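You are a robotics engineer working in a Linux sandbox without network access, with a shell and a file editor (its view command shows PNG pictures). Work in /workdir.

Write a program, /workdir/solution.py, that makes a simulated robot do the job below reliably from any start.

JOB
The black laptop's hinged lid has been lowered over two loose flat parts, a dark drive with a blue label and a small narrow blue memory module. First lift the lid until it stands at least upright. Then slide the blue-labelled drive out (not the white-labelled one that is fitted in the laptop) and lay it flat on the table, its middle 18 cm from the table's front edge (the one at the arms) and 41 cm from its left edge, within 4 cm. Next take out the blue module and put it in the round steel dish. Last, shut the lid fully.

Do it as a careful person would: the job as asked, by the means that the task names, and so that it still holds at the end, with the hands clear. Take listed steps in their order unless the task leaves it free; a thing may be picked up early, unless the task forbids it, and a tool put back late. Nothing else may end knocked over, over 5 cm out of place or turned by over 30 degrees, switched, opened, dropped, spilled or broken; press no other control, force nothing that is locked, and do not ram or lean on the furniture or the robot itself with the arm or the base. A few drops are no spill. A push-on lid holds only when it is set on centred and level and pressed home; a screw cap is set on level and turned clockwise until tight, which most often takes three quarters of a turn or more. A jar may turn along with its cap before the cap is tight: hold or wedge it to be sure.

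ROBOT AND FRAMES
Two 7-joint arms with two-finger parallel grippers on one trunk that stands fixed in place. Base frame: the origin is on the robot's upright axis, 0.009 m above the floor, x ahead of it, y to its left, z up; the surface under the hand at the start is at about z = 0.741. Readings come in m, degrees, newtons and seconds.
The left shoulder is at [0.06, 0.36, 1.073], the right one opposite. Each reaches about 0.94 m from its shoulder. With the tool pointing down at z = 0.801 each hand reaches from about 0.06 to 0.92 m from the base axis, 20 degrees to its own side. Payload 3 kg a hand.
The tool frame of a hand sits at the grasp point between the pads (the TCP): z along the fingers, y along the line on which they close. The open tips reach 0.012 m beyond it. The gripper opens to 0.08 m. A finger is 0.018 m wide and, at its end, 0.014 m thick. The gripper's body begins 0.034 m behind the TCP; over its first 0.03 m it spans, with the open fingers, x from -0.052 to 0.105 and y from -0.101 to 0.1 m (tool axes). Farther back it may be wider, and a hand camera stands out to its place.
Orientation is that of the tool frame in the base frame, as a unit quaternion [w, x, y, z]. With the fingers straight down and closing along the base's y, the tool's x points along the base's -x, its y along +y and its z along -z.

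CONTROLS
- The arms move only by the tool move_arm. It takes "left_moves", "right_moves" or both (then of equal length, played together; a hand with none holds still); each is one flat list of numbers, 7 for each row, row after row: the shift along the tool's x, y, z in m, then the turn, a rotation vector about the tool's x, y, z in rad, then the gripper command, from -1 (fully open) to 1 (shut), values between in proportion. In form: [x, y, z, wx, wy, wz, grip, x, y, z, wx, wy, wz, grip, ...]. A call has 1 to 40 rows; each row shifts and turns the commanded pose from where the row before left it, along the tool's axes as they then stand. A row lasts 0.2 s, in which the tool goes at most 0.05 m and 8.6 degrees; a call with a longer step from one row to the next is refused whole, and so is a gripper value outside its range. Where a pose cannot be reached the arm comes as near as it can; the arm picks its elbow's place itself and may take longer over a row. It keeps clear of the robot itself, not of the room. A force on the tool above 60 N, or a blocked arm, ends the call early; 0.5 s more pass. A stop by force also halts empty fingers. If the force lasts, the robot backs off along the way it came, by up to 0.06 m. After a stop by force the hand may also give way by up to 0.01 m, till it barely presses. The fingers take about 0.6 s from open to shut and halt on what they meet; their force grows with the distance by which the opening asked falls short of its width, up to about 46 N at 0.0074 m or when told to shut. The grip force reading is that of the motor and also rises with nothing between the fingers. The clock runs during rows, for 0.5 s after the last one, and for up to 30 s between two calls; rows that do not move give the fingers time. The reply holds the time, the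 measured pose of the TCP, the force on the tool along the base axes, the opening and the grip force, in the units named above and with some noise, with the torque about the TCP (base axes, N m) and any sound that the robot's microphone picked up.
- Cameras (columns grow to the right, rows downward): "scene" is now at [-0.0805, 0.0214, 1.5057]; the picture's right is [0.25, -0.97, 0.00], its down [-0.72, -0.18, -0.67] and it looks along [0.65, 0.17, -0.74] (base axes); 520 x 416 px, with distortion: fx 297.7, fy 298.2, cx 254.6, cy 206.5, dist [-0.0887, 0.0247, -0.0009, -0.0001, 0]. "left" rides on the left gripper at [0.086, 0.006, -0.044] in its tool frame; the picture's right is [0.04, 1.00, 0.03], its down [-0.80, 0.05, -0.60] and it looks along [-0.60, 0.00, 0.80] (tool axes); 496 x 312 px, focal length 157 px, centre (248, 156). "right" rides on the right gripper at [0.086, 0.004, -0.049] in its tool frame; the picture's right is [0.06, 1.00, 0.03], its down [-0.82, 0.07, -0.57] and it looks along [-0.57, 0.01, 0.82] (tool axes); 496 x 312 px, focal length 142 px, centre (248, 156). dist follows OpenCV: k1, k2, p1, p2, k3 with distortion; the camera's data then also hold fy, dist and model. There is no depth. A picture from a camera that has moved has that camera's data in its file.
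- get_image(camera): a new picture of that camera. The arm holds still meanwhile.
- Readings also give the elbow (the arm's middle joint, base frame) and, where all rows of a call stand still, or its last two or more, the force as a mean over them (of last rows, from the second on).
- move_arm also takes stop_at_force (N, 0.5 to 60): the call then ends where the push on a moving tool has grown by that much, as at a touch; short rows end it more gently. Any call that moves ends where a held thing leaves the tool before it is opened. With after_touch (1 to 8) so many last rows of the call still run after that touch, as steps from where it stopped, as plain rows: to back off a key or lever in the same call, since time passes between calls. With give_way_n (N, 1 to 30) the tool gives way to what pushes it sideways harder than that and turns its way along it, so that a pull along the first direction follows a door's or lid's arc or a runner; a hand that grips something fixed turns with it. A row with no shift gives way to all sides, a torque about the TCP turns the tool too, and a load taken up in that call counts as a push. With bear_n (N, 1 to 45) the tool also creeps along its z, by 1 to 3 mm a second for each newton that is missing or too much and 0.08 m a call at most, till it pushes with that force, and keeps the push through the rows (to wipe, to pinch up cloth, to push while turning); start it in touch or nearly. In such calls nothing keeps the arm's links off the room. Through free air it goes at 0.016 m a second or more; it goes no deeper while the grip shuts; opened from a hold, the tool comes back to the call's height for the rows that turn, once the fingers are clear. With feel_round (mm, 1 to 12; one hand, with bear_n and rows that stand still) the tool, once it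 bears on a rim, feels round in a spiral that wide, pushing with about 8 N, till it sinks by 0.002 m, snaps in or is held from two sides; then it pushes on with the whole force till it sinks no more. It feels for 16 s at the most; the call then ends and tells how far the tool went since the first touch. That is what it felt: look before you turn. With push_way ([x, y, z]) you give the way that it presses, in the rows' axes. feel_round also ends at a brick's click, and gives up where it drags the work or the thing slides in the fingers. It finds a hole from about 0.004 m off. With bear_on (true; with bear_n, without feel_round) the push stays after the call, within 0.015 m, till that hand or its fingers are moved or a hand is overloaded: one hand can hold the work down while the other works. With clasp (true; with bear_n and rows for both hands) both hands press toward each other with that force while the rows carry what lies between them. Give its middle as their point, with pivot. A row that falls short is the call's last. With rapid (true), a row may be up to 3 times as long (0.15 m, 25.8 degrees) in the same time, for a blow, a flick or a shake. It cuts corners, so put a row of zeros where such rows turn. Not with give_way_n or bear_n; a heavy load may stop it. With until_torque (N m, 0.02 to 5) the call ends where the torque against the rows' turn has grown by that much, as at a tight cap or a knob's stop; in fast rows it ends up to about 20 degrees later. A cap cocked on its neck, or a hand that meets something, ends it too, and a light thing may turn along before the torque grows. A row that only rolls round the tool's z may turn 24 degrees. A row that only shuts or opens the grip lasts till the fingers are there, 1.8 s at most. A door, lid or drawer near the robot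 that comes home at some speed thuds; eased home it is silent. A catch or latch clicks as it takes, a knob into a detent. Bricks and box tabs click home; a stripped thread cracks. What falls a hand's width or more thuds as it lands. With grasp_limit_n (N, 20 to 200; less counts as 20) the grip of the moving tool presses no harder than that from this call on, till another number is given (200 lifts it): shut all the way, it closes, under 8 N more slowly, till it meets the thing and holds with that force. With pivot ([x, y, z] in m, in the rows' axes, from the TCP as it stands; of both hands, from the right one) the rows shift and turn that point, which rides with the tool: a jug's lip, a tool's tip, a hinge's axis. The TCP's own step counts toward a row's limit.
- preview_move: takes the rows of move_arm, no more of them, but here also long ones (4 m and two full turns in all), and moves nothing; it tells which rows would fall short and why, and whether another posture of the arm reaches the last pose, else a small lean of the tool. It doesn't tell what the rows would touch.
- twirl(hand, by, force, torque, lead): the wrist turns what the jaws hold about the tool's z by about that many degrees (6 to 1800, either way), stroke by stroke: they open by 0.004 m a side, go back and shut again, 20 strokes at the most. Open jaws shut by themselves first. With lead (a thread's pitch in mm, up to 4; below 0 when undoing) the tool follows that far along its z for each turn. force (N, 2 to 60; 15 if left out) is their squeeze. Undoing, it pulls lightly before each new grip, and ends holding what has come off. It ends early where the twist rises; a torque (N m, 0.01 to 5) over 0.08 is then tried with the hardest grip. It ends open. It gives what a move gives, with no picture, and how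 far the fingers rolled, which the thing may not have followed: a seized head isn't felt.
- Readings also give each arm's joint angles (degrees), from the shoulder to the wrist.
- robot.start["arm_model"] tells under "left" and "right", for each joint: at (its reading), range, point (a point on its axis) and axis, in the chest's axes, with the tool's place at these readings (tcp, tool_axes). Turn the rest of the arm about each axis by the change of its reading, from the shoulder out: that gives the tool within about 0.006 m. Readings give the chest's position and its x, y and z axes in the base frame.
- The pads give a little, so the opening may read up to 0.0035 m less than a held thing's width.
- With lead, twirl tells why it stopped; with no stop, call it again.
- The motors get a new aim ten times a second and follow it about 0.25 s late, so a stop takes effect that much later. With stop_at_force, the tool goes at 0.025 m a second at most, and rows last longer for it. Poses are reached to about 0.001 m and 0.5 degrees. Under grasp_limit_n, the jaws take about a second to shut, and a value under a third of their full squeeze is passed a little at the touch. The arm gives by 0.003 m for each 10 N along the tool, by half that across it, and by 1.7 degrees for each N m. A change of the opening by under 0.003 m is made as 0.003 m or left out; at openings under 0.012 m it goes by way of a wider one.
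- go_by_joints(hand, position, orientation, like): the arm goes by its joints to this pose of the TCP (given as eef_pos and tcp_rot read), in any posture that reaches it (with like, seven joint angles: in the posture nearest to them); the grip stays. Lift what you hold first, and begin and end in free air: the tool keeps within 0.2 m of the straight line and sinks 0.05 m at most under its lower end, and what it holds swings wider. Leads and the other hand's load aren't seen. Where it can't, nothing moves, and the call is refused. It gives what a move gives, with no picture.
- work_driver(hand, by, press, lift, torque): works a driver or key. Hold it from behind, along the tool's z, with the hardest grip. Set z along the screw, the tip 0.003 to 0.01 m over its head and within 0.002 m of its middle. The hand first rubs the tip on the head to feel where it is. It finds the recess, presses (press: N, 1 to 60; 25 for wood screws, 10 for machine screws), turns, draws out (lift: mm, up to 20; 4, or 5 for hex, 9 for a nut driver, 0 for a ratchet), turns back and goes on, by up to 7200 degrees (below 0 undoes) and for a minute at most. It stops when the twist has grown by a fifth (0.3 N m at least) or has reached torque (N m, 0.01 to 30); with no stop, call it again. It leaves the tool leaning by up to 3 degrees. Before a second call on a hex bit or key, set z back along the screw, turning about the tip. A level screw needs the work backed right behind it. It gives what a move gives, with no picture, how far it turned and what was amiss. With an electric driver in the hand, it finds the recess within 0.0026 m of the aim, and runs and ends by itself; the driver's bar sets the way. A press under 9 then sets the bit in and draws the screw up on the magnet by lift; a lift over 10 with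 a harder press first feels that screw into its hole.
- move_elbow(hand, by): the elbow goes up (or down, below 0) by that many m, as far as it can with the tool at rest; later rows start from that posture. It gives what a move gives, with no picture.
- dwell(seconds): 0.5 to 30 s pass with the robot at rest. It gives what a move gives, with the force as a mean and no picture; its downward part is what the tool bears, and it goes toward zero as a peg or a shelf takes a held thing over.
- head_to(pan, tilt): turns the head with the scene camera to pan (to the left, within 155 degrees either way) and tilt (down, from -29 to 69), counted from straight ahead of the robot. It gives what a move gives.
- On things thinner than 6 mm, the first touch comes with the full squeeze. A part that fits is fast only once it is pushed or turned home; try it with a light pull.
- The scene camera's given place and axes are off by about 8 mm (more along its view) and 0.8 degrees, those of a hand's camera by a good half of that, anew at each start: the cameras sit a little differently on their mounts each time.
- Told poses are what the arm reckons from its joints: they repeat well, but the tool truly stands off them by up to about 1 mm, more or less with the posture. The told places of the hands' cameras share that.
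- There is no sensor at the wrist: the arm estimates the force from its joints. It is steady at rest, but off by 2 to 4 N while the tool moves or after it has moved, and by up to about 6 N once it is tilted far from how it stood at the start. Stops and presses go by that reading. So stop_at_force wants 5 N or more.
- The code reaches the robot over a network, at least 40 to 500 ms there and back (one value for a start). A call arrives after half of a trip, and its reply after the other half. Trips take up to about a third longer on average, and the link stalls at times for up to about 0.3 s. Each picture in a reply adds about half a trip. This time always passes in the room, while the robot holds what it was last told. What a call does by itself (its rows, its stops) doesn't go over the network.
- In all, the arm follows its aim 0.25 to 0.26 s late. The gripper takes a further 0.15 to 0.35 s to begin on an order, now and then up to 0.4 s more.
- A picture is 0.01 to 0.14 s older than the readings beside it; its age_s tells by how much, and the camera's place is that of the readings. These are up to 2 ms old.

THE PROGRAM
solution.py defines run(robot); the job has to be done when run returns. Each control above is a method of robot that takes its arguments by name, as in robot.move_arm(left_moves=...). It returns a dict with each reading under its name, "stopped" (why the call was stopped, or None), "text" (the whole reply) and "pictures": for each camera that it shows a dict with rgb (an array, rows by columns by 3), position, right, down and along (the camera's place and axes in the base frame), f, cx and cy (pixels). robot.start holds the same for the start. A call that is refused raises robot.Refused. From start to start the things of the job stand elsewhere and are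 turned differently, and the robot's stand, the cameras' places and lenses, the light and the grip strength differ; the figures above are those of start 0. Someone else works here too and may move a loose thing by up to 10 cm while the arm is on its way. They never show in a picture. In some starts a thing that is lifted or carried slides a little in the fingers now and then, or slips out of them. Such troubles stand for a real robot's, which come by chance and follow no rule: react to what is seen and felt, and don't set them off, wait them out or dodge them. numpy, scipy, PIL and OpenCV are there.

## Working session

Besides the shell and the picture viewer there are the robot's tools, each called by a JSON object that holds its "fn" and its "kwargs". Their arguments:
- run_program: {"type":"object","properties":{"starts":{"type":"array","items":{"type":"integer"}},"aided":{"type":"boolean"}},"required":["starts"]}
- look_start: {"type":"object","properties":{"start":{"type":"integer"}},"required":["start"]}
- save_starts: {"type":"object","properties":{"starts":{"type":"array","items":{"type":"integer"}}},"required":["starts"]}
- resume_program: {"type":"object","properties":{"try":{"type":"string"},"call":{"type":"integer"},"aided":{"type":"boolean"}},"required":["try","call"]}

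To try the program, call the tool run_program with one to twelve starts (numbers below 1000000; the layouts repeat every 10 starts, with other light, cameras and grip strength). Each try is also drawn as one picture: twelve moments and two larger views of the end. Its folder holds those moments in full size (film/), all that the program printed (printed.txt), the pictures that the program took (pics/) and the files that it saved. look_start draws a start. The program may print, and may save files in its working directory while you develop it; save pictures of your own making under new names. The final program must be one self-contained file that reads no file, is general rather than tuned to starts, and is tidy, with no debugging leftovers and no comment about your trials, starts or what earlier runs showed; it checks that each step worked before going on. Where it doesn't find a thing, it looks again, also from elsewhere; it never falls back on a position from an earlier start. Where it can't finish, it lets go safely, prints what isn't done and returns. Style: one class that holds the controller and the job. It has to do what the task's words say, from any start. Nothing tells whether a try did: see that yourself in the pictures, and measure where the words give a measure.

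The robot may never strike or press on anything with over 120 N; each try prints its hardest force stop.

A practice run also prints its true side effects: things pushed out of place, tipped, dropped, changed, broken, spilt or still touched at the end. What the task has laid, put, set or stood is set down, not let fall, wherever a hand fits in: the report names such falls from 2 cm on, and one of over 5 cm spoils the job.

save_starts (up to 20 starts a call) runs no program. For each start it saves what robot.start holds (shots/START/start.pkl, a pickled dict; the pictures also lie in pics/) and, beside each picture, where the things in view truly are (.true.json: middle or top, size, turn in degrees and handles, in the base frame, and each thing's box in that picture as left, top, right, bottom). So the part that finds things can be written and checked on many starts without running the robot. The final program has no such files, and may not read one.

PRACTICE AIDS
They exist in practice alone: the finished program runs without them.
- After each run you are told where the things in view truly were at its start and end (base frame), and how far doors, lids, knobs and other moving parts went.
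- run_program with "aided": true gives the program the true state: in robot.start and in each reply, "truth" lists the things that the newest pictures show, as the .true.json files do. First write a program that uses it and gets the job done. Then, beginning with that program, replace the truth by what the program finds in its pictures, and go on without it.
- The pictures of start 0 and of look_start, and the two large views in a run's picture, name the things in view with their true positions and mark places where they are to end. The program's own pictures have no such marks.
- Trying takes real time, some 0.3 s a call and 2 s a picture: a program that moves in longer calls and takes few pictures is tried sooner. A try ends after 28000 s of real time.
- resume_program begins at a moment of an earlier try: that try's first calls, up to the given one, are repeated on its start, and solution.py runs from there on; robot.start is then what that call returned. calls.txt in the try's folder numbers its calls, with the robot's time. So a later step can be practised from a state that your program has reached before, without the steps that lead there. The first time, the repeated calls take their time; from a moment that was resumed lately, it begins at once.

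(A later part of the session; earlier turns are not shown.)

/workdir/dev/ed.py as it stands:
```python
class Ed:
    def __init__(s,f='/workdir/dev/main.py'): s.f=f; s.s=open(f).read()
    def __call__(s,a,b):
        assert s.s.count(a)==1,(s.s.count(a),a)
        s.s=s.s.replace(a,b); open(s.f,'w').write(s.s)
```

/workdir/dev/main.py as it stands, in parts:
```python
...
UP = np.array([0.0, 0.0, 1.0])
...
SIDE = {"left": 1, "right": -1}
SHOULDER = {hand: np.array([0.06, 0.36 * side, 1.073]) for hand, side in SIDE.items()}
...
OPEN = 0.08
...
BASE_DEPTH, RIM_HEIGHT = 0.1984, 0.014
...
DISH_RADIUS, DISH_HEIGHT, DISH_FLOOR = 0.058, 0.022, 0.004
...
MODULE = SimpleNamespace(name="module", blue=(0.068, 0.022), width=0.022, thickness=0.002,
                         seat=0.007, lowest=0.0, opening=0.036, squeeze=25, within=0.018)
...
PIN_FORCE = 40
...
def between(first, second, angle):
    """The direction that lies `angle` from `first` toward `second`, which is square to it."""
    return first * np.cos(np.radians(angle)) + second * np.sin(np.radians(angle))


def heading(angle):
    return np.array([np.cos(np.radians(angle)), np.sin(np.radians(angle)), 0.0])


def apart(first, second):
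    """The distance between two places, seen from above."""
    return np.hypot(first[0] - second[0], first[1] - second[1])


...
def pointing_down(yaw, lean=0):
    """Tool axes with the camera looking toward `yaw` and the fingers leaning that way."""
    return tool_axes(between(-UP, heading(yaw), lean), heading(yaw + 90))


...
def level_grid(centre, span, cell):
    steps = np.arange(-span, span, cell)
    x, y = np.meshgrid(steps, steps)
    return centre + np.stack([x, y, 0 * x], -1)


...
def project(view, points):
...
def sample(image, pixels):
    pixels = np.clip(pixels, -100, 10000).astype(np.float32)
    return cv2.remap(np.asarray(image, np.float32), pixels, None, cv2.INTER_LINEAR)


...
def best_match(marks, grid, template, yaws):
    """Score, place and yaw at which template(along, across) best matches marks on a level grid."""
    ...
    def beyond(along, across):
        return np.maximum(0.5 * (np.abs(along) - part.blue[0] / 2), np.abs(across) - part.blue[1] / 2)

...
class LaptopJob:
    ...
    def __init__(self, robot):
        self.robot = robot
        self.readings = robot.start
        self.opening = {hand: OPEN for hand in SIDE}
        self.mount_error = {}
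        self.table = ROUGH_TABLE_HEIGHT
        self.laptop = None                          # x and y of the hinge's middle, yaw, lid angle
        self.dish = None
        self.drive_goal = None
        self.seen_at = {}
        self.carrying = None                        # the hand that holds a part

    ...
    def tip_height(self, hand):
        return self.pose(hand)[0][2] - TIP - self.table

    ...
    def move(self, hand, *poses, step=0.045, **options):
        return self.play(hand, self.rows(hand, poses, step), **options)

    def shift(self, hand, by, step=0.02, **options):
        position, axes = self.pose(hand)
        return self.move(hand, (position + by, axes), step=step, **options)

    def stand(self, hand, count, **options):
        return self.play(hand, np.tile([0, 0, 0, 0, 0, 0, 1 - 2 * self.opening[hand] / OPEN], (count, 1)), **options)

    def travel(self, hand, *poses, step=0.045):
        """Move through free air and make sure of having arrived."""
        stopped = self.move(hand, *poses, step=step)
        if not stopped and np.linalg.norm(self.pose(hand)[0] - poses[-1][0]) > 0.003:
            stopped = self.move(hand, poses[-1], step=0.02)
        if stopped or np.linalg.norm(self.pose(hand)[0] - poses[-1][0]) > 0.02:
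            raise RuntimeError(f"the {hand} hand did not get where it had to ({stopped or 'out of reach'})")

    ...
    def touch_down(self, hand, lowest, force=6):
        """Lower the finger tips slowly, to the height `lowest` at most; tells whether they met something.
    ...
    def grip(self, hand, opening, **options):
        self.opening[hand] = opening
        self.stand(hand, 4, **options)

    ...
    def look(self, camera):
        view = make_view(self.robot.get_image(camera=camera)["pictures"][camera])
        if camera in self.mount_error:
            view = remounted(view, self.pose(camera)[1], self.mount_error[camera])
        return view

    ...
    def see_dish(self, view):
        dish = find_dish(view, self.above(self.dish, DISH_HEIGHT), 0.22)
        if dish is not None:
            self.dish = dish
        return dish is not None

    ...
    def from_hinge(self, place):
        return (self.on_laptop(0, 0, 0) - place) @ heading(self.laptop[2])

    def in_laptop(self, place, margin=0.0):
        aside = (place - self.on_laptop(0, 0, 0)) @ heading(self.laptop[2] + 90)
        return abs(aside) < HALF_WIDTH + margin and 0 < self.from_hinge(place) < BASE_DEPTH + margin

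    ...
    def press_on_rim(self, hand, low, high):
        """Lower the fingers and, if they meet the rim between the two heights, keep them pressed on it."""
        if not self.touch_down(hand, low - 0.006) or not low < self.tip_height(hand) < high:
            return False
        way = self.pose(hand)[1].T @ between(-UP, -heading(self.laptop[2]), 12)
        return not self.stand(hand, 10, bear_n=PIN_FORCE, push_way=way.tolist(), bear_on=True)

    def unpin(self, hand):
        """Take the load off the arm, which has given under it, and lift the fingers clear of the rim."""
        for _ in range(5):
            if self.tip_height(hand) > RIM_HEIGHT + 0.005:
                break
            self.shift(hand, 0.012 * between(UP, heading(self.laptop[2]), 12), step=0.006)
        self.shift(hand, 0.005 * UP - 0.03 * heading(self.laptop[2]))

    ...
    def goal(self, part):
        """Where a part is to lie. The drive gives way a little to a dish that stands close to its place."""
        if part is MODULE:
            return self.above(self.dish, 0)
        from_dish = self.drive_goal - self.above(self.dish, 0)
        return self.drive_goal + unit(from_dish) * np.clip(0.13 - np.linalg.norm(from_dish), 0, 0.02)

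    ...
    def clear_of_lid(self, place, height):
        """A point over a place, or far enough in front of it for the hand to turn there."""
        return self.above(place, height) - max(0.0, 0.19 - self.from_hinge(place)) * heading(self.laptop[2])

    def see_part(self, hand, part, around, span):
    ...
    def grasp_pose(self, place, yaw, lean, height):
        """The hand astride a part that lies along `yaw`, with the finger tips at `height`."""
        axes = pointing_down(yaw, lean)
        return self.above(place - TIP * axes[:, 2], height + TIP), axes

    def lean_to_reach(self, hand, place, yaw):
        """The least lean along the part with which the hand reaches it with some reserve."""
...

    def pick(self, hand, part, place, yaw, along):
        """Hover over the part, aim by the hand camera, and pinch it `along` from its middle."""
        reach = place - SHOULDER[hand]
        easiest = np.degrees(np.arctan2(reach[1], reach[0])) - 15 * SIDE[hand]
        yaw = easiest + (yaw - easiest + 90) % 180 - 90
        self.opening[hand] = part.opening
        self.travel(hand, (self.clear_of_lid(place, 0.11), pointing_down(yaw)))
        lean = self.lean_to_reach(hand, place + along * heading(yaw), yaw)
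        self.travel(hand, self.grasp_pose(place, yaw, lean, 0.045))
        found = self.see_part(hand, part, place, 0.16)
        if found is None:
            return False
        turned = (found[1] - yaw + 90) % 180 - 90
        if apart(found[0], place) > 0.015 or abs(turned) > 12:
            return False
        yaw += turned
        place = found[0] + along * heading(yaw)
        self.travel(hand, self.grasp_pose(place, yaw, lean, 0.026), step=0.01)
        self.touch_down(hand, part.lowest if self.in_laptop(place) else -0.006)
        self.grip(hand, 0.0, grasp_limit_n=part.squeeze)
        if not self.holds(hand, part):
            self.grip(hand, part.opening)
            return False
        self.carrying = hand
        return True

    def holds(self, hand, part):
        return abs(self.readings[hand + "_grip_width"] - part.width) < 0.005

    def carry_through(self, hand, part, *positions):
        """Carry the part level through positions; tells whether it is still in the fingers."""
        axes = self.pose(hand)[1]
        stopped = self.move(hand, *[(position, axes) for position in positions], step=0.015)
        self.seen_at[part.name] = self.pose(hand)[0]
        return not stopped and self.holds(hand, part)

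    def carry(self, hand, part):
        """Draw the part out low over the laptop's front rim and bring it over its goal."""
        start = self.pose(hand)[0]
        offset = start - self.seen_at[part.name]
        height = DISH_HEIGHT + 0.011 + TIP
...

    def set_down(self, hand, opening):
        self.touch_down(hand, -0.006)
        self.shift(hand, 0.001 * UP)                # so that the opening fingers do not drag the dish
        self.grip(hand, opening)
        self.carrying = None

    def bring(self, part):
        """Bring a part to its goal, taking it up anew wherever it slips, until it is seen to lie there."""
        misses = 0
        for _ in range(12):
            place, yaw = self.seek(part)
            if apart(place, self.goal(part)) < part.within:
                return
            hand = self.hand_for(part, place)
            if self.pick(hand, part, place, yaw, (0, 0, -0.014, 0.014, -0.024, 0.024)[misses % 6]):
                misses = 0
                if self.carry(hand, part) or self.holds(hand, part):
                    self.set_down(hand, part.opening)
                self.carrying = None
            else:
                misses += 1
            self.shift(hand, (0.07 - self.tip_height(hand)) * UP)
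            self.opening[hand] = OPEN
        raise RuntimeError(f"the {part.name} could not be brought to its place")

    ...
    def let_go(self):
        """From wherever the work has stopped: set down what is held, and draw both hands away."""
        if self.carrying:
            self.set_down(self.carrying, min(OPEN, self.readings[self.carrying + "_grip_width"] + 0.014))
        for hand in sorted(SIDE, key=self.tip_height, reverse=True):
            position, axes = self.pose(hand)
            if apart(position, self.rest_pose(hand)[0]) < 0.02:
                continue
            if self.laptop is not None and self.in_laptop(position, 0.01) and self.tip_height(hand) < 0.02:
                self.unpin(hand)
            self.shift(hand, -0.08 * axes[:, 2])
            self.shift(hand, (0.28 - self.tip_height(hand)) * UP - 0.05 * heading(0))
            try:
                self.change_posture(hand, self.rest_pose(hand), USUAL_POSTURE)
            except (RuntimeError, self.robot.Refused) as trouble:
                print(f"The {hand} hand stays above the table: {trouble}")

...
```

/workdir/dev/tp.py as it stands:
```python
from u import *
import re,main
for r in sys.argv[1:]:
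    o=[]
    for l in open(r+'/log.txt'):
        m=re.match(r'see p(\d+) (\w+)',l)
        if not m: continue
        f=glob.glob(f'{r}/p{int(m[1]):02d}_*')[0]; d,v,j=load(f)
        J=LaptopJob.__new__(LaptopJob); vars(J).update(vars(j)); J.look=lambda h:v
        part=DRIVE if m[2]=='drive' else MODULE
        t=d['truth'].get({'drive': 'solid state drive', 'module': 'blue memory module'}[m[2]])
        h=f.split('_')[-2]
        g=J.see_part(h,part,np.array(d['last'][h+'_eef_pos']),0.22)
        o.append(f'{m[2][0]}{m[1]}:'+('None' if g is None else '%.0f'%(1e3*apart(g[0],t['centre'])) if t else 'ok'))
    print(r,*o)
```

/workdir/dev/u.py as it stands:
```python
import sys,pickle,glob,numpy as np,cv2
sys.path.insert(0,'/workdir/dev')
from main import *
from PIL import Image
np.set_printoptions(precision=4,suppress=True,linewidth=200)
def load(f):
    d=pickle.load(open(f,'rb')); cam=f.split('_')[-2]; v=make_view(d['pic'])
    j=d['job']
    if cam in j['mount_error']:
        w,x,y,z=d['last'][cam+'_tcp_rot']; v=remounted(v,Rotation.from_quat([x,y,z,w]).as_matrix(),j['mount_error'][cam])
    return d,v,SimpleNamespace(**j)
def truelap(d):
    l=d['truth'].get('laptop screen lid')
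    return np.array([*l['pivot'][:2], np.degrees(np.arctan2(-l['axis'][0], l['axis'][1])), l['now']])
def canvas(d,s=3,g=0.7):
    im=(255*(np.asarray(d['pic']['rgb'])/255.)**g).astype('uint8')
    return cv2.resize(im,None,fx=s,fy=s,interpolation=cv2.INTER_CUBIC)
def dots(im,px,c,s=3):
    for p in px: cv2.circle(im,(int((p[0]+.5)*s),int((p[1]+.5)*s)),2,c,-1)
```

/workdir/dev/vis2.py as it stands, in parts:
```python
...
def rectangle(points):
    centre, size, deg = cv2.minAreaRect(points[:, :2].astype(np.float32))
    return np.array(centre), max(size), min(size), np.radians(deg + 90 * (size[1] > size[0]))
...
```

View /workdir/dev/m.png

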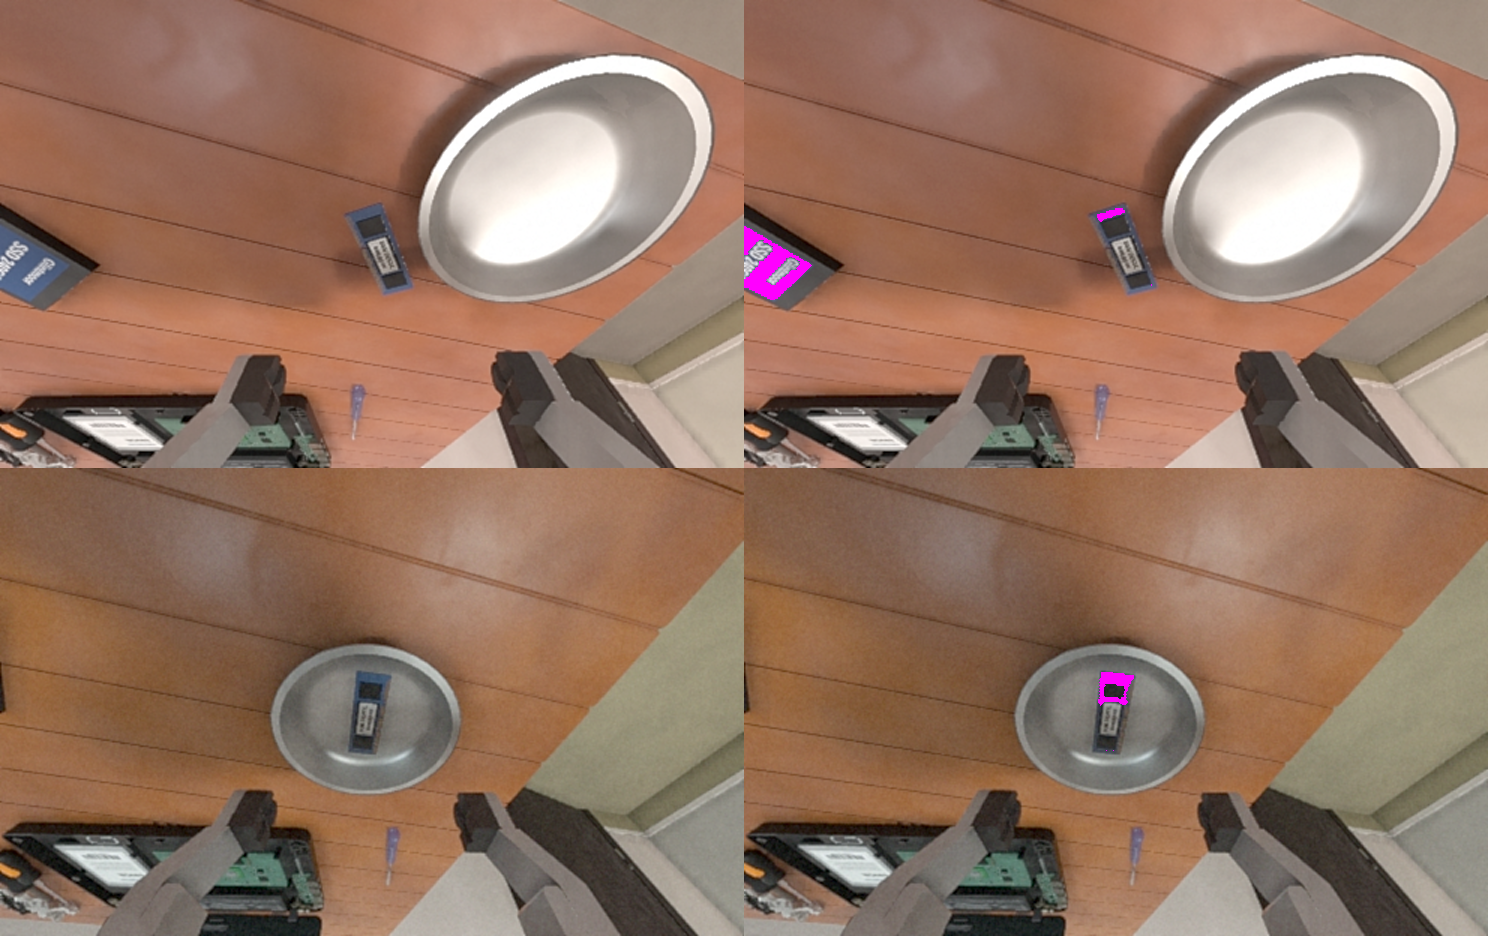

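```bash
cd /workdir && python - <<'E'
import sys; sys.path.insert(0,'dev')
from ed import Ed
e=Ed()
e("pale = rgb[np.ptp(rgb, axis=2) < 0.3 * rgb.max(axis=2)]","pale = rgb[(np.ptp(rgb, axis=2) < 0.3 * rgb.max(axis=2)) & (rgb.max(axis=2) < 235)]")
e("blue=(b - g > 0.06 * (b + g + 30)) & (b - r > 0.16 * (b + r + 30)),","blueness=np.minimum(2.5 * (b - g) / (b + g + 30), (b - r) / (b + r + 30)),")
a=e.s.index('    grid = level_grid(around, span, 0.002)\n    blue = sample')
b=e.s.index('class LaptopJob')
e(e.s[a:b],'''    def misfit(rectangle):
        return np.abs(np.log(rectangle[1] / part.blue + 1e-6)).max()

    grid = level_grid(around, span, 0.002)
    blue = sample(np.clip(view.blueness / 0.1 - 0.7, 0, 1), project(view, grid))
    for other in others:
        blue[np.linalg.norm(grid - other, axis=2) < 0.06] = 0
    for _ in range(4):
        score, middle, yaw = best_match(blue, grid, template, range(0, 180, 5))
        if score < 0.04:
            break
        patch = level_grid(middle, 0.07, 0.0005)
        near = beyond((patch - middle) @ heading(yaw), (patch - middle) @ heading(yaw + 90)) < 0.009
        blueness = near * ndimage.grey_opening(sample(view.blueness, project(view, patch)), 5)
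        areas = [patch[blueness > least] for least in (0.2, 0.15, 0.1, 0.06) if blueness.max() > least]
        best = min(map(enclosing_rectangle, areas), key=misfit, default=None)
        if best is not None and misfit(best) < 0.3:
            return np.r_[best[0], around[2]], best[2]
        blue[np.linalg.norm(grid - middle, axis=2) < 0.045] = 0
    return None


''')
e("blue=(0.068, 0.022)","blue=(0.070, 0.023)")
E
sed -i "s/'%.0f'%(1e3\*apart(g\[0\],t\['centre'\]))/'%.0f,%.0f,%.0f'%(1e3*(g[0]-t['centre'])@heading(g[1]),1e3*(g[0]-t['centre'])@heading(g[1]+90),(g[1]-t['yaw']+45)%90-45)/" dev/tp.py
python dev/tp.py runs/01[23]_*
```

```text
runs/012_start10 d9:-0,1,0 d10:1,1,1 d12:-0,0,1 m13:-1,-5,4 m14:-1,-1,-0 m15:3,-2,1 m16:2,-3,2 m17:2,-2,-1 m19:-2,-1,0 m20:None m21:None m22:None m23:None m24:None m25:None m26:None m27:-4,-1,-0
runs/012_start12 d9:-3,-1,1 d10:-0,-0,0 d12:-1,-1,1 m13:1,-2,2 m14:0,0,-1 m16:1,2,-2
runs/012_start19 d9:-2,-2,-0 d10:-0,0,-1 d12:-1,1,1 m13:2,0,-0 m14:-1,-0,-0 m16:0,-2,-1
runs/012_start7 d9:3,-0,0 d10:0,-1,-1 d12:-1,-1,-1 m13:2,0,4 m14:1,-0,1 m15:3,-1,1 m16:2,1,1 m17:-3,0,1 m19:3,-0,1
runs/013_start20 d9:0,-1,1 d10:-1,-1,1 d12:-0,-1,-0 m13:0,-3,5 m14:0,-1,1 m16:-1,-1,1 d20:-0,-1,-0 m21:-0,-0,1
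runs/013_start21 d9:1,-2,-0 d10:0,-1,-0 d12:-0,-0,-0 m13:1,-0,1 m14:0,1,-1 m15:-0,1,-0 m16:-1,0,-0 m17:-1,1,-0 m18:None m19:None m20:None m21:None m22:None m23:-0,0,-1 m24:-1,0,-0 m25:-0,0,-0 m26:None m27:None m28:None m29:None m30:None m31:0,0,0
runs/013_start23 d9:-1,-0,-0 d10:-0,1,-1 d12:-1,-0,0 m13:-2,2,4 m14:-1,1,1 m16:0,0,1 d20:-1,-0,-0 m21:-0,0,0
runs/013_start24 d9:-2,-2,0 d10:-2,-1,0 d12:-1,-1,1 m13:-2,-5,6 m14:-1,-1,-0 m16:-3,-2,-3 m17:None m18:None m19:None m20:None m21:2,-3,1 m22:-2,-2,-0 d26:-1,-1,1 m27:-3,-2,-3 m28:None m29:None m30:None m31:None m32:2,-3,1
runs/013_start25 d9:-1,-1,0 d10:-0,-0,0 d12:-0,0,1 m13:2,2,-3 m14:0,1,-0 m16:-1,1,-1 d20:-0,0,0 m21:-2,0,-0
runs/013_start26 d9:1,1,0 d10:-0,1,0 d12:0,0,0 m13:2,-2,6 m14:0,-0,1 m16:-1,-0,0 d20:0,1,0 m21:0,-0,1
runs/013_start28 d9:2,1,0 d10:0,1,-0 d12:1,0,-0 m13:-2,-2,-0 m14:-1,-0,-0 m16:1,0,2 d20:1,0,-0 m21:1,1,1
runs/013_start29 d9:-1,-1,0 d10:-1,-0,0 d12:-0,-1,0 m13:3,-2,4 m14:1,-1,1 m15:-0,0,1 m16:-0,-1,2 m18:-1,-0,1 d22:-0,-1,0 m23:-2,-0,2
```

```bash
cd /workdir && python - <<'E'
import sys; sys.path.insert(0,'dev')
from ed import Ed
e=Ed()
e('''        way = self.pose(hand)[1].T @ between(-UP, -heading(self.laptop[2]), 12)
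        return not self.stand(hand, 10, bear_n=PIN_FORCE, push_way=way.tolist(), bear_on=True)
''','''        return not self.bear_down(hand, PIN_FORCE, bear_on=True)

    def bear_down(self, hand, force, **options):
        way = self.pose(hand)[1].T @ between(-UP, -heading(self.laptop[2]), 12)
        return self.stand(hand, 10, bear_n=force, push_way=way.tolist(), **options)
''')
e('''        for _ in range(5):
            if self.tip_height(hand) > RIM_HEIGHT + 0.005:''','''        if self.readings[hand + "_ft_force"][2] > 15:
            self.bear_down(hand, 5)
        for _ in range(5):
            if self.tip_height(hand) > RIM_HEIGHT + 0.005:''')
a=e.s.index('    def pick(self')
b=e.s.index('    def set_down(')
e(e.s[a:b],'''    def pick(self, hand, part, place, yaw, along):
        """Hover over the part, aim by the hand camera, and pinch it `along` from its middle."""
        self.opening[hand] = part.opening
        self.travel(hand, (self.clear_of_lid(place, 0.11), pointing_down(yaw)))
        lean = self.lean_to_reach(hand, place + along * heading(yaw), yaw)
        self.travel(hand, self.grasp_pose(place, yaw, lean, 0.045))
        found = self.see_part(hand, part, place, 0.16)
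        if found is None or apart(found[0], place) > 0.015 or abs(nearest_yaw(found[1], yaw) - yaw) > 12:
            return False
        place, yaw = found[0], nearest_yaw(found[1], yaw)
        self.travel(hand, self.grasp_pose(place + along * heading(yaw), yaw, lean, 0.026), step=0.01)
        self.touch_down(hand, part.lowest if self.in_laptop(place) else -0.006)
        self.grip(hand, 0.0, grasp_limit_n=part.squeeze)
        self.held = SimpleNamespace(hand=hand, part=part, lean=lean, along=along, yaw=yaw)
        if not self.still_holding():
            self.grip(hand, part.opening)
        return self.held is not None

    def still_holding(self):
        if self.held and abs(self.readings[self.held.hand + "_grip_width"] - self.held.part.width) > 0.005:
            self.held = None
        return self.held is not None

    def carry_to(self, place, yaw, height=DISH_HEIGHT + 0.011):
        """Carry the held part, level, over a place; tells whether it is still in the fingers."""
        held = self.held
        pose = self.grasp_pose(place + held.along * heading(yaw), yaw, held.lean, height)
        if self.move(held.hand, pose, step=0.015):
            self.stand(held.hand, 3)
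        self.seen_at[held.part.name] = self.pose(held.hand)[0]
        return self.still_holding()

    def carry(self, hand, part):
        """Slide the part out low over the laptop's front rim and bring it, end first, over its goal."""
        place, back = self.seen_at[part.name], heading(self.laptop[2])
        if self.in_laptop(place):
            outside = place - (BASE_DEPTH + 0.04 - self.from_hinge(place)) * back
            if not (self.carry_to(place, self.held.yaw, RIM_HEIGHT + 0.009) and self.carry_to(outside, self.laptop[2])):
                return False
            place = outside
        elif not self.carry_to(place, self.held.yaw):
            return False
        yaw = easiest_yaw(hand, place, bearing(place - self.goal(part)))
        aim = self.goal(part)
        for _ in range(5):
            if not self.carry_to(aim, yaw):
                return False
            if not self.see_dish(self.look(hand)) and part is MODULE:
                aim = aim - 0.05 * heading(yaw)
            elif apart(aim, self.goal(part)) < 0.015:
                return self.carry_to(self.goal(part), yaw)
            else:
                aim = self.goal(part)
        raise RuntimeError("the dish was not found again")

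    def way_to_room(self, part, place, yaw):
        """The way out for a part that lies too close to the dish or the laptop for a finger to get between."""
        fingers = [place + side * (part.opening / 2 + 0.007) * heading(yaw + 90) for side in (-1, 1)]
        if apart(place, self.dish) > DISH_RADIUS > min(apart(finger, self.dish) for finger in fingers) - 0.011:
            return heading(bearing(place - self.dish))
        if not self.in_laptop(place, 0.02) and any(self.in_laptop(finger, 0.011) for finger in fingers):
            return -heading(self.laptop[2])
        return None

    def drag(self, hand, part, place, yaw, way):
        """Draw a part a little along the table under the shut finger tips."""
        self.opening[hand] = 0.0
        self.travel(hand, *[self.grasp_pose(place + 0.01 * way, yaw, 0, height) for height in (0.06, 0.028)])
        self.touch_down(hand, -0.006)
        self.shift(hand, 0.04 * way, step=0.005, bear_n=6)
        self.seen_at[part.name] = self.pose(hand)[0]

''')
e('''        self.grip(hand, opening)
        self.carrying = None
''','''        self.grip(hand, opening)
        self.held = None
''')
a=e.s.index('            if self.pick(hand, part, place, yaw, (0, 0')
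b=e.s.index('            self.shift(hand, (0.07 - self.tip_height')
e(e.s[a:b],'''            yaw = easiest_yaw(hand, place, yaw)
            way = self.way_to_room(part, place, yaw)
            if way is not None:
                self.drag(hand, part, place, yaw, way)
            elif self.pick(hand, part, place, yaw, (0, 0, -0.014, 0.014, -0.024, 0.024)[misses % 6]):
                misses = 0
                if self.carry(hand, part):
                    self.set_down(hand, part.opening)
            else:
                misses += 1
''')
e('''        if self.carrying:
            self.set_down(self.carrying, min(OPEN, self.readings[self.carrying + "_grip_width"] + 0.014))
''','''        if self.held:
            self.set_down(self.held.hand, self.held.part.opening)
''')
e("        self.carrying = None                        # the hand that holds a part","        self.held = None                            # which hand holds which part, and how")
e('''def apart(first, second):''','''def bearing(vector):
    return np.degrees(np.arctan2(vector[1], vector[0]))


def nearest_yaw(yaw, wanted):
    """Of the two ways along a line, the one nearer to `wanted`."""
    return wanted + (yaw - wanted + 90) % 180 - 90


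def easiest_yaw(hand, place, yaw):
    return nearest_yaw(yaw, bearing(place - SHOULDER[hand]) - 15 * SIDE[hand])


def apart(first, second):''')
E
cat dev/main.py dev/hook.py > solution.py; python -c "import solution"; python -m pyflakes dev/main.py 2>&1 | head
```

```text
python3.13: No module named pyflakes
```

{"fn": "run_program", "kwargs": {"starts": [21,24,25,29,30,31,32,33], "aided": true}}

```text
start 21: the program ran to its end; ended at 314 s after 146 calls; force stops 0; side effects: none; picture: runs/014_start21/film.png
truly, at the start (base frame, m): laptop screen lid middle [0.732, 0.069, 0.794], turned to 15.0 degrees (shut 0.0, open 130.0); solid state drive middle [0.727, -0.006, 0.763], turned -36.0 degrees; table front strip top [0.428, -0.358, 0.749], turned -85.0 degrees; steel screw dish middle [0.326, 0.219, 0.76], turned -105.0 degrees; clear purple screwdriver middle [0.606, 0.228, 0.754], turned 16.0 degrees; tweezer leaf middle [0.664, -0.202, 0.754], turned to -0.0 degrees (shut 0.0, open 3.0); steel tweezers middle [0.667, -0.198, 0.749], turned 52.0 degrees; right laptop speaker middle [0.672, -0.022, 0.755], turned -67.0 degrees; green socket board middle [0.711, 0.206, 0.758], turned -67.0 degrees; yellow-capped precision screwdriver middle [0.743, -0.227, 0.754], turned 12.0 degrees; long black and orange screwdriver middle [0.812, -0.121, 0.757], turned 7.0 degrees; thick black screwdriver middle [0.81, -0.139, 0.758], turned 11.0 degrees; left laptop speaker middle [0.632, 0.091, 0.755], turned -67.0 degrees; slim pink screwdriver middle [0.774, -0.175, 0.752], turned -170.0 degrees; memory module middle [0.675, 0.088, 0.756], turned -67.0 degrees
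truly, at the end (base frame, m): laptop screen lid middle [0.722, 0.063, 0.769], turned to -0.0 degrees (shut 0.0, open 130.0); solid state drive middle [0.457, -0.055, 0.752], turned -89.0 degrees; table front strip top [0.428, -0.358, 0.749], turned -85.0 degrees; blue memory module middle [0.325, 0.22, 0.754], turned -30.0 degrees; steel screw dish middle [0.326, 0.22, 0.76], turned -105.0 degrees; clear purple screwdriver middle [0.606, 0.228, 0.754], turned 16.0 degrees; old laptop keyboard middle [0.664, -0.522, 0.752], turned -62.0 degrees; laptop top case middle [0.669, -0.518, 0.753], turned -62.0 degrees
truly, parts that move: laptop screen lid turns from 0 (shut) to 130 (open) degrees: 15 at the start, -0 to 101.8 on the way, -0 at the end; tweezer leaf turns from 0 (shut) to 3 (open) degrees: -0 at the start, -0 to -0 on the way, -0 at the end; keyboard ribbon fold turns from 0 (shut) to 80 (open) degrees: -1.6 at the start, -1.6 to -1.6 on the way, -1.6 at the end; silver foil tape turns from 0 (shut) to 150 (open) degrees: -0 at the start, -0 to -0 on the way, -0 at the end
Done: the drive lies on the table, the module is in the dish and the lid is shut.

start 24: the program ran to its end; ended at 276 s after 134 calls; force stops 0; side effects: none; picture: runs/014_start24/film.png
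truly, at the start (base frame, m): laptop screen lid middle [0.739, -0.012, 0.794], turned to 15.0 degrees (shut 0.0, open 130.0); solid state drive middle [0.715, -0.097, 0.762], turned 65.0 degrees; table front strip top [0.396, -0.412, 0.748], turned -91.0 degrees; steel screw dish middle [0.459, 0.146, 0.76], turned -21.0 degrees; tweezer leaf middle [0.646, -0.28, 0.753], turned to -0.0 degrees (shut 0.0, open 3.0); steel tweezers middle [0.649, -0.276, 0.749], turned 46.0 degrees; clear purple screwdriver middle [0.656, 0.215, 0.754], turned 12.0 degrees; yellow-capped precision screwdriver middle [0.699, -0.328, 0.754], turned 37.0 degrees; right laptop speaker middle [0.661, -0.087, 0.755], turned -80.0 degrees; green socket board middle [0.748, 0.128, 0.758], turned -80.0 degrees; long black and orange screwdriver middle [0.801, -0.214, 0.756], turned 2.0 degrees; thick black screwdriver middle [0.796, -0.231, 0.758], turned 5.0 degrees; hard drive middle [0.729, -0.1, 0.755], turned -80.0 degrees; slim pink screwdriver middle [0.779, -0.263, 0.752], turned -177.0 degrees; left laptop speaker middle [0.646, 0.032, 0.755], turned -80.0 degrees; memory module middle [0.688, 0.02, 0.756], turned -80.0 degrees
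truly, at the end (base frame, m): laptop screen lid middle [0.735, -0.012, 0.769], turned to -0.0 degrees (shut 0.0, open 130.0); solid state drive middle [0.453, -0.117, 0.752], turned 89.0 degrees; table front strip top [0.396, -0.412, 0.748], turned -91.0 degrees; blue memory module middle [0.459, 0.147, 0.754], turned 137.0 degrees; steel screw dish middle [0.459, 0.146, 0.76], turned -21.0 degrees; tweezer leaf middle [0.646, -0.28, 0.753], turned to -0.0 degrees (shut 0.0, open 3.0); steel tweezers middle [0.649, -0.276, 0.749], turned 46.0 degrees; old laptop keyboard middle [0.615, -0.597, 0.752], turned -81.0 degrees; yellow-capped precision screwdriver middle [0.699, -0.328, 0.754], turned 37.0 degrees; clear purple screwdriver middle [0.656, 0.215, 0.754], turned 12.0 degrees; laptop top case middle [0.622, -0.595, 0.753], turned -81.0 degrees; keyboard ribbon fold middle [0.693, -0.573, 0.765], turned to -1.6 degrees (shut 0.0, open 80.0)
truly, parts that move: laptop screen lid turns from 0 (shut) to 130 (open) degrees: 15 at the start, -0 to 102.4 on the way, -0 at the end; tweezer leaf turns from 0 (shut) to 3 (open) degrees: -0 at the start, -0 to -0 on the way, -0 at the end; keyboard ribbon fold turns from 0 (shut) to 80 (open) degrees: -1.6 at the start, -1.6 to -1.6 on the way, -1.6 at the end; silver foil tape turns from 0 (shut) to 150 (open) degrees: -0 at the start, -0 to -0 on the way, -0 at the end; keyboard ribbon end turns from 0 (shut) to 80 (open) degrees: -0 at the start, -0 to -0 on the way, -0 at the end
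Done: the drive lies on the table, the module is in the dish and the lid is shut.

start 25: the program ran to its end; ended at 268 s after 135 calls; force stops 0; side effects: none; picture: runs/014_start25/film.png
truly, at the start (base frame, m): laptop screen lid middle [0.757, 0.078, 0.797], turned to 15.0 degrees (shut 0.0, open 130.0); solid state drive middle [0.746, -0.006, 0.766], turned -105.0 degrees; table front strip top [0.395, -0.325, 0.752], turned -90.0 degrees; steel screw dish middle [0.435, 0.113, 0.763], turned 167.0 degrees; tweezer leaf middle [0.645, -0.176, 0.757], turned to -0.0 degrees (shut 0.0, open 3.0); steel tweezers middle [0.649, -0.172, 0.752], turned 47.0 degrees; right laptop speaker middle [0.695, -0.012, 0.758], turned -68.0 degrees; yellow-capped precision screwdriver middle [0.724, -0.23, 0.757], turned 35.0 degrees; clear purple screwdriver middle [0.661, 0.292, 0.757], turned -19.0 degrees; long black and orange screwdriver middle [0.799, -0.124, 0.76], turned 2.0 degrees; thick black screwdriver middle [0.795, -0.141, 0.761], turned 6.0 degrees
truly, at the end (base frame, m): laptop screen lid middle [0.755, 0.076, 0.772], turned to -0.0 degrees (shut 0.0, open 130.0); solid state drive middle [0.453, -0.026, 0.755], turned -96.0 degrees; table front strip top [0.395, -0.325, 0.752], turned -90.0 degrees; blue memory module middle [0.433, 0.114, 0.757], turned -7.0 degrees; steel screw dish middle [0.435, 0.113, 0.763], turned 167.0 degrees; old laptop keyboard middle [0.604, -0.522, 0.755], turned -81.0 degrees; clear purple screwdriver middle [0.661, 0.292, 0.757], turned -19.0 degrees; laptop top case middle [0.61, -0.52, 0.756], turned -81.0 degrees; keyboard ribbon fold middle [0.682, -0.498, 0.768], turned to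 -1.6 degrees (shut 0.0, open 80.0); keyboard ribbon end middle [0.696, -0.493, 0.773], turned to -0.0 degrees (shut 0.0, open 80.0)
truly, parts that move: laptop screen lid turns from 0 (shut) to 130 (open) degrees: 15 at the start, -0 to 104.5 on the way, -0 at the end; tweezer leaf turns from 0 (shut) to 3 (open) degrees: -0 at the start, -0 to -0 on the way, -0 at the end; silver foil tape turns from 0 (shut) to 150 (open) degrees: -0 at the start, -0 to -0 on the way, -0 at the end; keyboard ribbon fold turns from 0 (shut) to 80 (open) degrees: -1.6 at the start, -1.6 to -1.6 on the way, -1.6 at the end; keyboard ribbon end turns from 0 (shut) to 80 (open) degrees: -0 at the start, -0 to -0 on the way, -0 at the end
Done: the drive lies on the table, the module is in the dish and the lid is shut.

start 29: the program ran to its end; ended at 289 s after 149 calls; force stops 0; side effects: none; picture: runs/014_start29/film.png
truly, at the start (base frame, m): laptop screen lid middle [0.799, -0.05, 0.788], turned to 15.0 degrees (shut 0.0, open 130.0); solid state drive middle [0.774, -0.126, 0.757], turned -129.0 degrees; table front strip top [0.403, -0.416, 0.743], turned -97.0 degrees; steel screw dish middle [0.502, 0.139, 0.754], turned 114.0 degrees; clear purple screwdriver middle [0.67, 0.14, 0.748], turned 37.0 degrees
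truly, at the end (base frame, m): laptop screen lid middle [0.796, -0.048, 0.763], turned to -0.0 degrees (shut 0.0, open 130.0); solid state drive middle [0.495, -0.123, 0.746], turned -98.0 degrees; table front strip top [0.403, -0.416, 0.743], turned -97.0 degrees; blue memory module middle [0.501, 0.141, 0.748], turned 142.0 degrees; steel screw dish middle [0.502, 0.139, 0.754], turned 114.0 degrees; tweezer leaf middle [0.665, -0.311, 0.748], turned to -0.0 degrees (shut 0.0, open 3.0); keyboard ribbon end middle [0.667, -0.552, 0.764], turned to -0.0 degrees (shut 0.0, open 80.0); keyboard ribbon fold middle [0.656, -0.563, 0.759], turned to -1.6 degrees (shut 0.0, open 80.0); old laptop keyboard middle [0.599, -0.621, 0.746], turned -53.0 degrees; laptop top case middle [0.604, -0.616, 0.747], turned -53.0 degrees; silver foil tape middle [0.637, -0.618, 0.749], turned to -0.0 degrees (shut 0.0, open 150.0)
truly, parts that move: laptop screen lid turns from 0 (shut) to 130 (open) degrees: 15 at the start, -0 to 103.7 on the way, -0 at the end; tweezer leaf turns from 0 (shut) to 3 (open) degrees: -0 at the start, -0 to -0 on the way, -0 at the end; keyboard ribbon fold turns from 0 (shut) to 80 (open) degrees: -1.6 at the start, -1.6 to -1.6 on the way, -1.6 at the end; silver foil tape turns from 0 (shut) to 150 (open) degrees: -0 at the start, -0 to -0 on the way, -0 at the end; keyboard ribbon end turns from 0 (shut) to 80 (open) degrees: -0 at the start, -0 to -0 on the way, -0 at the end
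Done: the drive lies on the table, the module is in the dish and the lid is shut.

start 30: the program ran to its end; ended at 306 s after 145 calls; force stops 0; side effects: none; picture: runs/014_start30/film.png
truly, at the start (base frame, m): laptop screen lid middle [0.736, 0.162, 0.787], turned to 15.0 degrees (shut 0.0, open 130.0); solid state drive middle [0.745, 0.078, 0.755], turned 166.0 degrees; table front strip top [0.43, -0.286, 0.741], turned -83.0 degrees; steel screw dish middle [0.31, 0.231, 0.752], turned -64.0 degrees; tweezer leaf middle [0.63, -0.122, 0.746], turned to -0.0 degrees (shut 0.0, open 3.0); steel tweezers middle [0.633, -0.117, 0.742], turned 52.0 degrees; clear purple screwdriver middle [0.658, 0.37, 0.746], turned 61.0 degrees; left laptop speaker middle [0.633, 0.168, 0.748], turned -58.0 degrees; right laptop speaker middle [0.69, 0.063, 0.748], turned -58.0 degrees; green socket board middle [0.694, 0.295, 0.75], turned -58.0 degrees; yellow-capped precision screwdriver middle [0.709, -0.161, 0.746], turned 30.0 degrees; memory module middle [0.677, 0.172, 0.748], turned -58.0 degrees
truly, at the end (base frame, m): laptop screen lid middle [0.731, 0.159, 0.762], turned to -0.0 degrees (shut 0.0, open 130.0); solid state drive middle [0.451, 0.018, 0.744], turned -90.0 degrees; table front strip top [0.43, -0.286, 0.741], turned -83.0 degrees; blue memory module middle [0.309, 0.234, 0.746], turned 161.0 degrees; steel screw dish middle [0.312, 0.231, 0.752], turned -63.0 degrees; clear purple screwdriver middle [0.658, 0.37, 0.746], turned 61.0 degrees; old laptop keyboard middle [0.675, -0.446, 0.744], turned -29.0 degrees; laptop top case middle [0.677, -0.439, 0.745], turned -29.0 degrees; keyboard ribbon fold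 middle [0.703, -0.369, 0.757], turned to -1.6 degrees (shut 0.0, open 80.0); keyboard ribbon end middle [0.708, -0.355, 0.763], turned to -0.0 degrees (shut 0.0, open 80.0); silver foil tape middle [0.709, -0.428, 0.747], turned to -0.0 degrees (shut 0.0, open 150.0)
truly, parts that move: laptop screen lid turns from 0 (shut) to 130 (open) degrees: 15 at the start, -0 to 103.5 on the way, -0 at the end; tweezer leaf turns from 0 (shut) to 3 (open) degrees: -0 at the start, -0 to -0 on the way, -0 at the end; keyboard ribbon fold turns from 0 (shut) to 80 (open) degrees: -1.6 at the start, -1.6 to -1.6 on the way, -1.6 at the end; keyboard ribbon end turns from 0 (shut) to 80 (open) degrees: -0 at the start, -0 to -0 on the way, -0 at the end; silver foil tape turns from 0 (shut) to 150 (open) degrees: -0 at the start, -0 to -0 on the way, -0 at the end; keyboard ribbon root turns from 0 (shut) to 80 (open) degrees: -1.8 at the start, -1.8 to -1.8 on the way, -1.8 at the end
Done: the drive lies on the table, the module is in the dish and the lid is shut.

start 31: the program ran to its end; ended at 255 s after 134 calls; force stops 0; side effects: none; picture: runs/014_start31/film.png
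truly, at the start (base frame, m): laptop screen lid middle [0.732, 0.068, 0.794], turned to 15.0 degrees (shut 0.0, open 130.0); solid state drive middle [0.727, -0.006, 0.763], turned -36.0 degrees; table front strip top [0.428, -0.358, 0.749], turned -85.0 degrees; steel screw dish middle [0.326, 0.219, 0.76], turned -105.0 degrees; tweezer leaf middle [0.664, -0.202, 0.754], turned to -0.0 degrees (shut 0.0, open 3.0); clear purple screwdriver middle [0.606, 0.228, 0.754], turned 16.0 degrees; steel tweezers middle [0.667, -0.198, 0.749], turned 52.0 degrees; green socket board middle [0.711, 0.206, 0.758], turned -67.0 degrees; right laptop speaker middle [0.672, -0.023, 0.755], turned -67.0 degrees; yellow-capped precision screwdriver middle [0.743, -0.227, 0.754], turned 12.0 degrees; long black and orange screwdriver middle [0.812, -0.121, 0.757], turned 7.0 degrees; left laptop speaker middle [0.632, 0.091, 0.755], turned -67.0 degrees; thick black screwdriver middle [0.81, -0.139, 0.758], turned 11.0 degrees; hard drive middle [0.742, -0.02, 0.755], turned -67.0 degrees; memory module middle [0.675, 0.088, 0.756], turned -67.0 degrees; slim pink screwdriver middle [0.774, -0.175, 0.752], turned -170.0 degrees
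truly, at the end (base frame, m): laptop screen lid middle [0.727, 0.066, 0.769], turned to -0.0 degrees (shut 0.0, open 130.0); solid state drive middle [0.459, -0.053, 0.752], turned -89.0 degrees; table front strip top [0.428, -0.358, 0.749], turned -85.0 degrees; blue memory module middle [0.324, 0.221, 0.754], turned -31.0 degrees; steel screw dish middle [0.327, 0.22, 0.76], turned -104.0 degrees; clear purple screwdriver middle [0.606, 0.228, 0.754], turned 16.0 degrees; old laptop keyboard middle [0.664, -0.522, 0.752], turned -62.0 degrees; laptop top case middle [0.669, -0.518, 0.753], turned -62.0 degrees; keyboard ribbon fold middle [0.729, -0.473, 0.765], turned to -1.6 degrees (shut 0.0, open 80.0); silver foil tape middle [0.702, -0.525, 0.755], turned to -0.0 degrees (shut 0.0, open 150.0); keyboard ribbon end middle [0.741, -0.464, 0.77], turned to -0.0 degrees (shut 0.0, open 80.0)
truly, parts that move: laptop screen lid turns from 0 (shut) to 130 (open) degrees: 15 at the start, -0 to 104.1 on the way, -0 at the end; tweezer leaf turns from 0 (shut) to 3 (open) degrees: -0 at the start, -0 to -0 on the way, -0 at the end; keyboard ribbon fold turns from 0 (shut) to 80 (open) degrees: -1.6 at the start, -1.6 to -1.6 on the way, -1.6 at the end; silver foil tape turns from 0 (shut) to 150 (open) degrees: -0 at the start, -0 to -0 on the way, -0 at the end; keyboard ribbon end turns from 0 (shut) to 80 (open) degrees: -0 at the start, -0 to -0 on the way, -0 at the end
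Done: the drive lies on the table, the module is in the dish and the lid is shut.

start 32: the program ran to its end; ended at 261 s after 138 calls; force stops 0; side effects: none; picture: runs/014_start32/film.png
truly, at the start (base frame, m): laptop screen lid middle [0.789, -0.01, 0.795], turned to 15.0 degrees (shut 0.0, open 130.0); solid state drive middle [0.769, -0.082, 0.762], turned 87.0 degrees; table front strip top [0.388, -0.373, 0.749], turned -97.0 degrees; steel screw dish middle [0.501, 0.231, 0.76], turned -104.0 degrees; tweezer leaf middle [0.622, -0.33, 0.754], turned to -0.0 degrees (shut 0.0, open 3.0); steel tweezers middle [0.623, -0.325, 0.75], turned 81.0 degrees; yellow-capped precision screwdriver middle [0.746, -0.301, 0.754], turned 4.0 degrees; long black and orange screwdriver middle [0.812, -0.22, 0.757], turned -5.0 degrees; thick black screwdriver middle [0.806, -0.236, 0.759], turned -1.0 degrees; right laptop speaker middle [0.699, -0.073, 0.756], turned -88.0 degrees; slim pink screwdriver middle [0.763, -0.264, 0.753], turned 178.0 degrees
truly, at the end (base frame, m): laptop screen lid middle [0.792, -0.016, 0.77], turned to -0.0 degrees (shut 0.0, open 130.0); solid state drive middle [0.475, -0.082, 0.753], turned 92.0 degrees; table front strip top [0.388, -0.373, 0.749], turned -97.0 degrees; blue memory module middle [0.5, 0.232, 0.754], turned 133.0 degrees; steel screw dish middle [0.501, 0.232, 0.76], turned -104.0 degrees; tweezer leaf middle [0.622, -0.33, 0.754], turned to -0.0 degrees (shut 0.0, open 3.0); steel tweezers middle [0.623, -0.325, 0.75], turned 81.0 degrees; old laptop keyboard middle [0.573, -0.588, 0.752], turned -94.0 degrees; laptop top case middle [0.58, -0.588, 0.753], turned -94.0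 degrees; silver foil tape middle [0.604, -0.612, 0.755], turned to -0.0 degrees (shut 0.0, open 150.0); keyboard ribbon fold middle [0.655, -0.582, 0.765], turned to -1.6 degrees (shut 0.0, open 80.0); keyboard ribbon end middle [0.67, -0.581, 0.771], turned to -0.0 degrees (shut 0.0, open 80.0)
truly, parts that move: laptop screen lid turns from 0 (shut) to 130 (open) degrees: 15 at the start, -0 to 101.7 on the way, -0 at the end; tweezer leaf turns from 0 (shut) to 3 (open) degrees: -0 at the start, -0 to -0 on the way, -0 at the end; silver foil tape turns from 0 (shut) to 150 (open) degrees: -0 at the start, -0 to -0 on the way, -0 at the end; keyboard ribbon fold turns from 0 (shut) to 80 (open) degrees: -1.6 at the start, -1.6 to -1.6 on the way, -1.6 at the end; keyboard ribbon end turns from 0 (shut) to 80 (open) degrees: -0 at the start, -0 to -0 on the way, -0 at the end
Done: the drive lies on the table, the module is in the dish and the lid is shut.

start 33: the program ran to its end; ended at 260 s after 125 calls; force stops 1, the hardest at 60 N; side effects: none; picture: runs/014_start33/film.png
truly, at the start (base frame, m): laptop screen lid middle [0.778, 0.003, 0.794], turned to 15.0 degrees (shut 0.0, open 130.0); solid state drive middle [0.714, -0.069, 0.762], turned 38.0 degrees; table front strip top [0.4, -0.374, 0.748], turned -93.0 degrees; steel screw dish middle [0.456, 0.103, 0.759], turned -63.0 degrees; tweezer leaf middle [0.626, -0.222, 0.753], turned to -0.0 degrees (shut 0.0, open 3.0); steel tweezers middle [0.626, -0.217, 0.749], turned 88.0 degrees; yellow-capped precision screwdriver middle [0.72, -0.291, 0.753], turned 27.0 degrees; long black and orange screwdriver middle [0.813, -0.192, 0.756], turned -1.0 degrees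; thick black screwdriver middle [0.807, -0.209, 0.758], turned 3.0 degrees; right laptop speaker middle [0.674, -0.029, 0.755], turned -106.0 degrees; slim pink screwdriver middle [0.767, -0.24, 0.752], turned -178.0 degrees
truly, at the end (base frame, m): laptop screen lid middle [0.839, -0.021, 0.844], turned to 51.5 degrees (shut 0.0, open 130.0); solid state drive middle [0.726, -0.049, 0.762], turned 27.0 degrees; table front strip top [0.4, -0.374, 0.748], turned -93.0 degrees; blue memory module middle [0.853, 0.086, 0.755], turned 144.0 degrees; steel screw dish middle [0.456, 0.103, 0.759], turned -63.0 degrees; old laptop keyboard middle [0.609, -0.575, 0.751], turned -147.0 degrees; tweezer leaf middle [0.626, -0.222, 0.753], turned to -0.0 degrees (shut 0.0, open 3.0); steel tweezers middle [0.626, -0.217, 0.749], turned 88.0 degrees; laptop top case middle [0.613, -0.581, 0.752], turned -147.0 degrees; silver foil tape middle [0.609, -0.614, 0.754], turned to -0.0 degrees (shut 0.0, open 150.0); yellow-capped precision screwdriver middle [0.72, -0.291, 0.753], turned 27.0 degrees
truly, parts that move: laptop screen lid turns from 0 (shut) to 130 (open) degrees: 15 at the start, 14.4 to 52.3 on the way, 51.5 at the end; tweezer leaf turns from 0 (shut) to 3 (open) degrees: -0 at the start, -0 to -0 on the way, -0 at the end; silver foil tape turns from 0 (shut) to 150 (open) degrees: -0 at the start, -0 to -0 on the way, -0 at the end
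Stopped: the left hand did not get where it had to (out of reach). Not done: open the lid; lay the drive on the table; put the module in the dish; shut the lid; check that both parts still lie in their places; draw the hands back.
```

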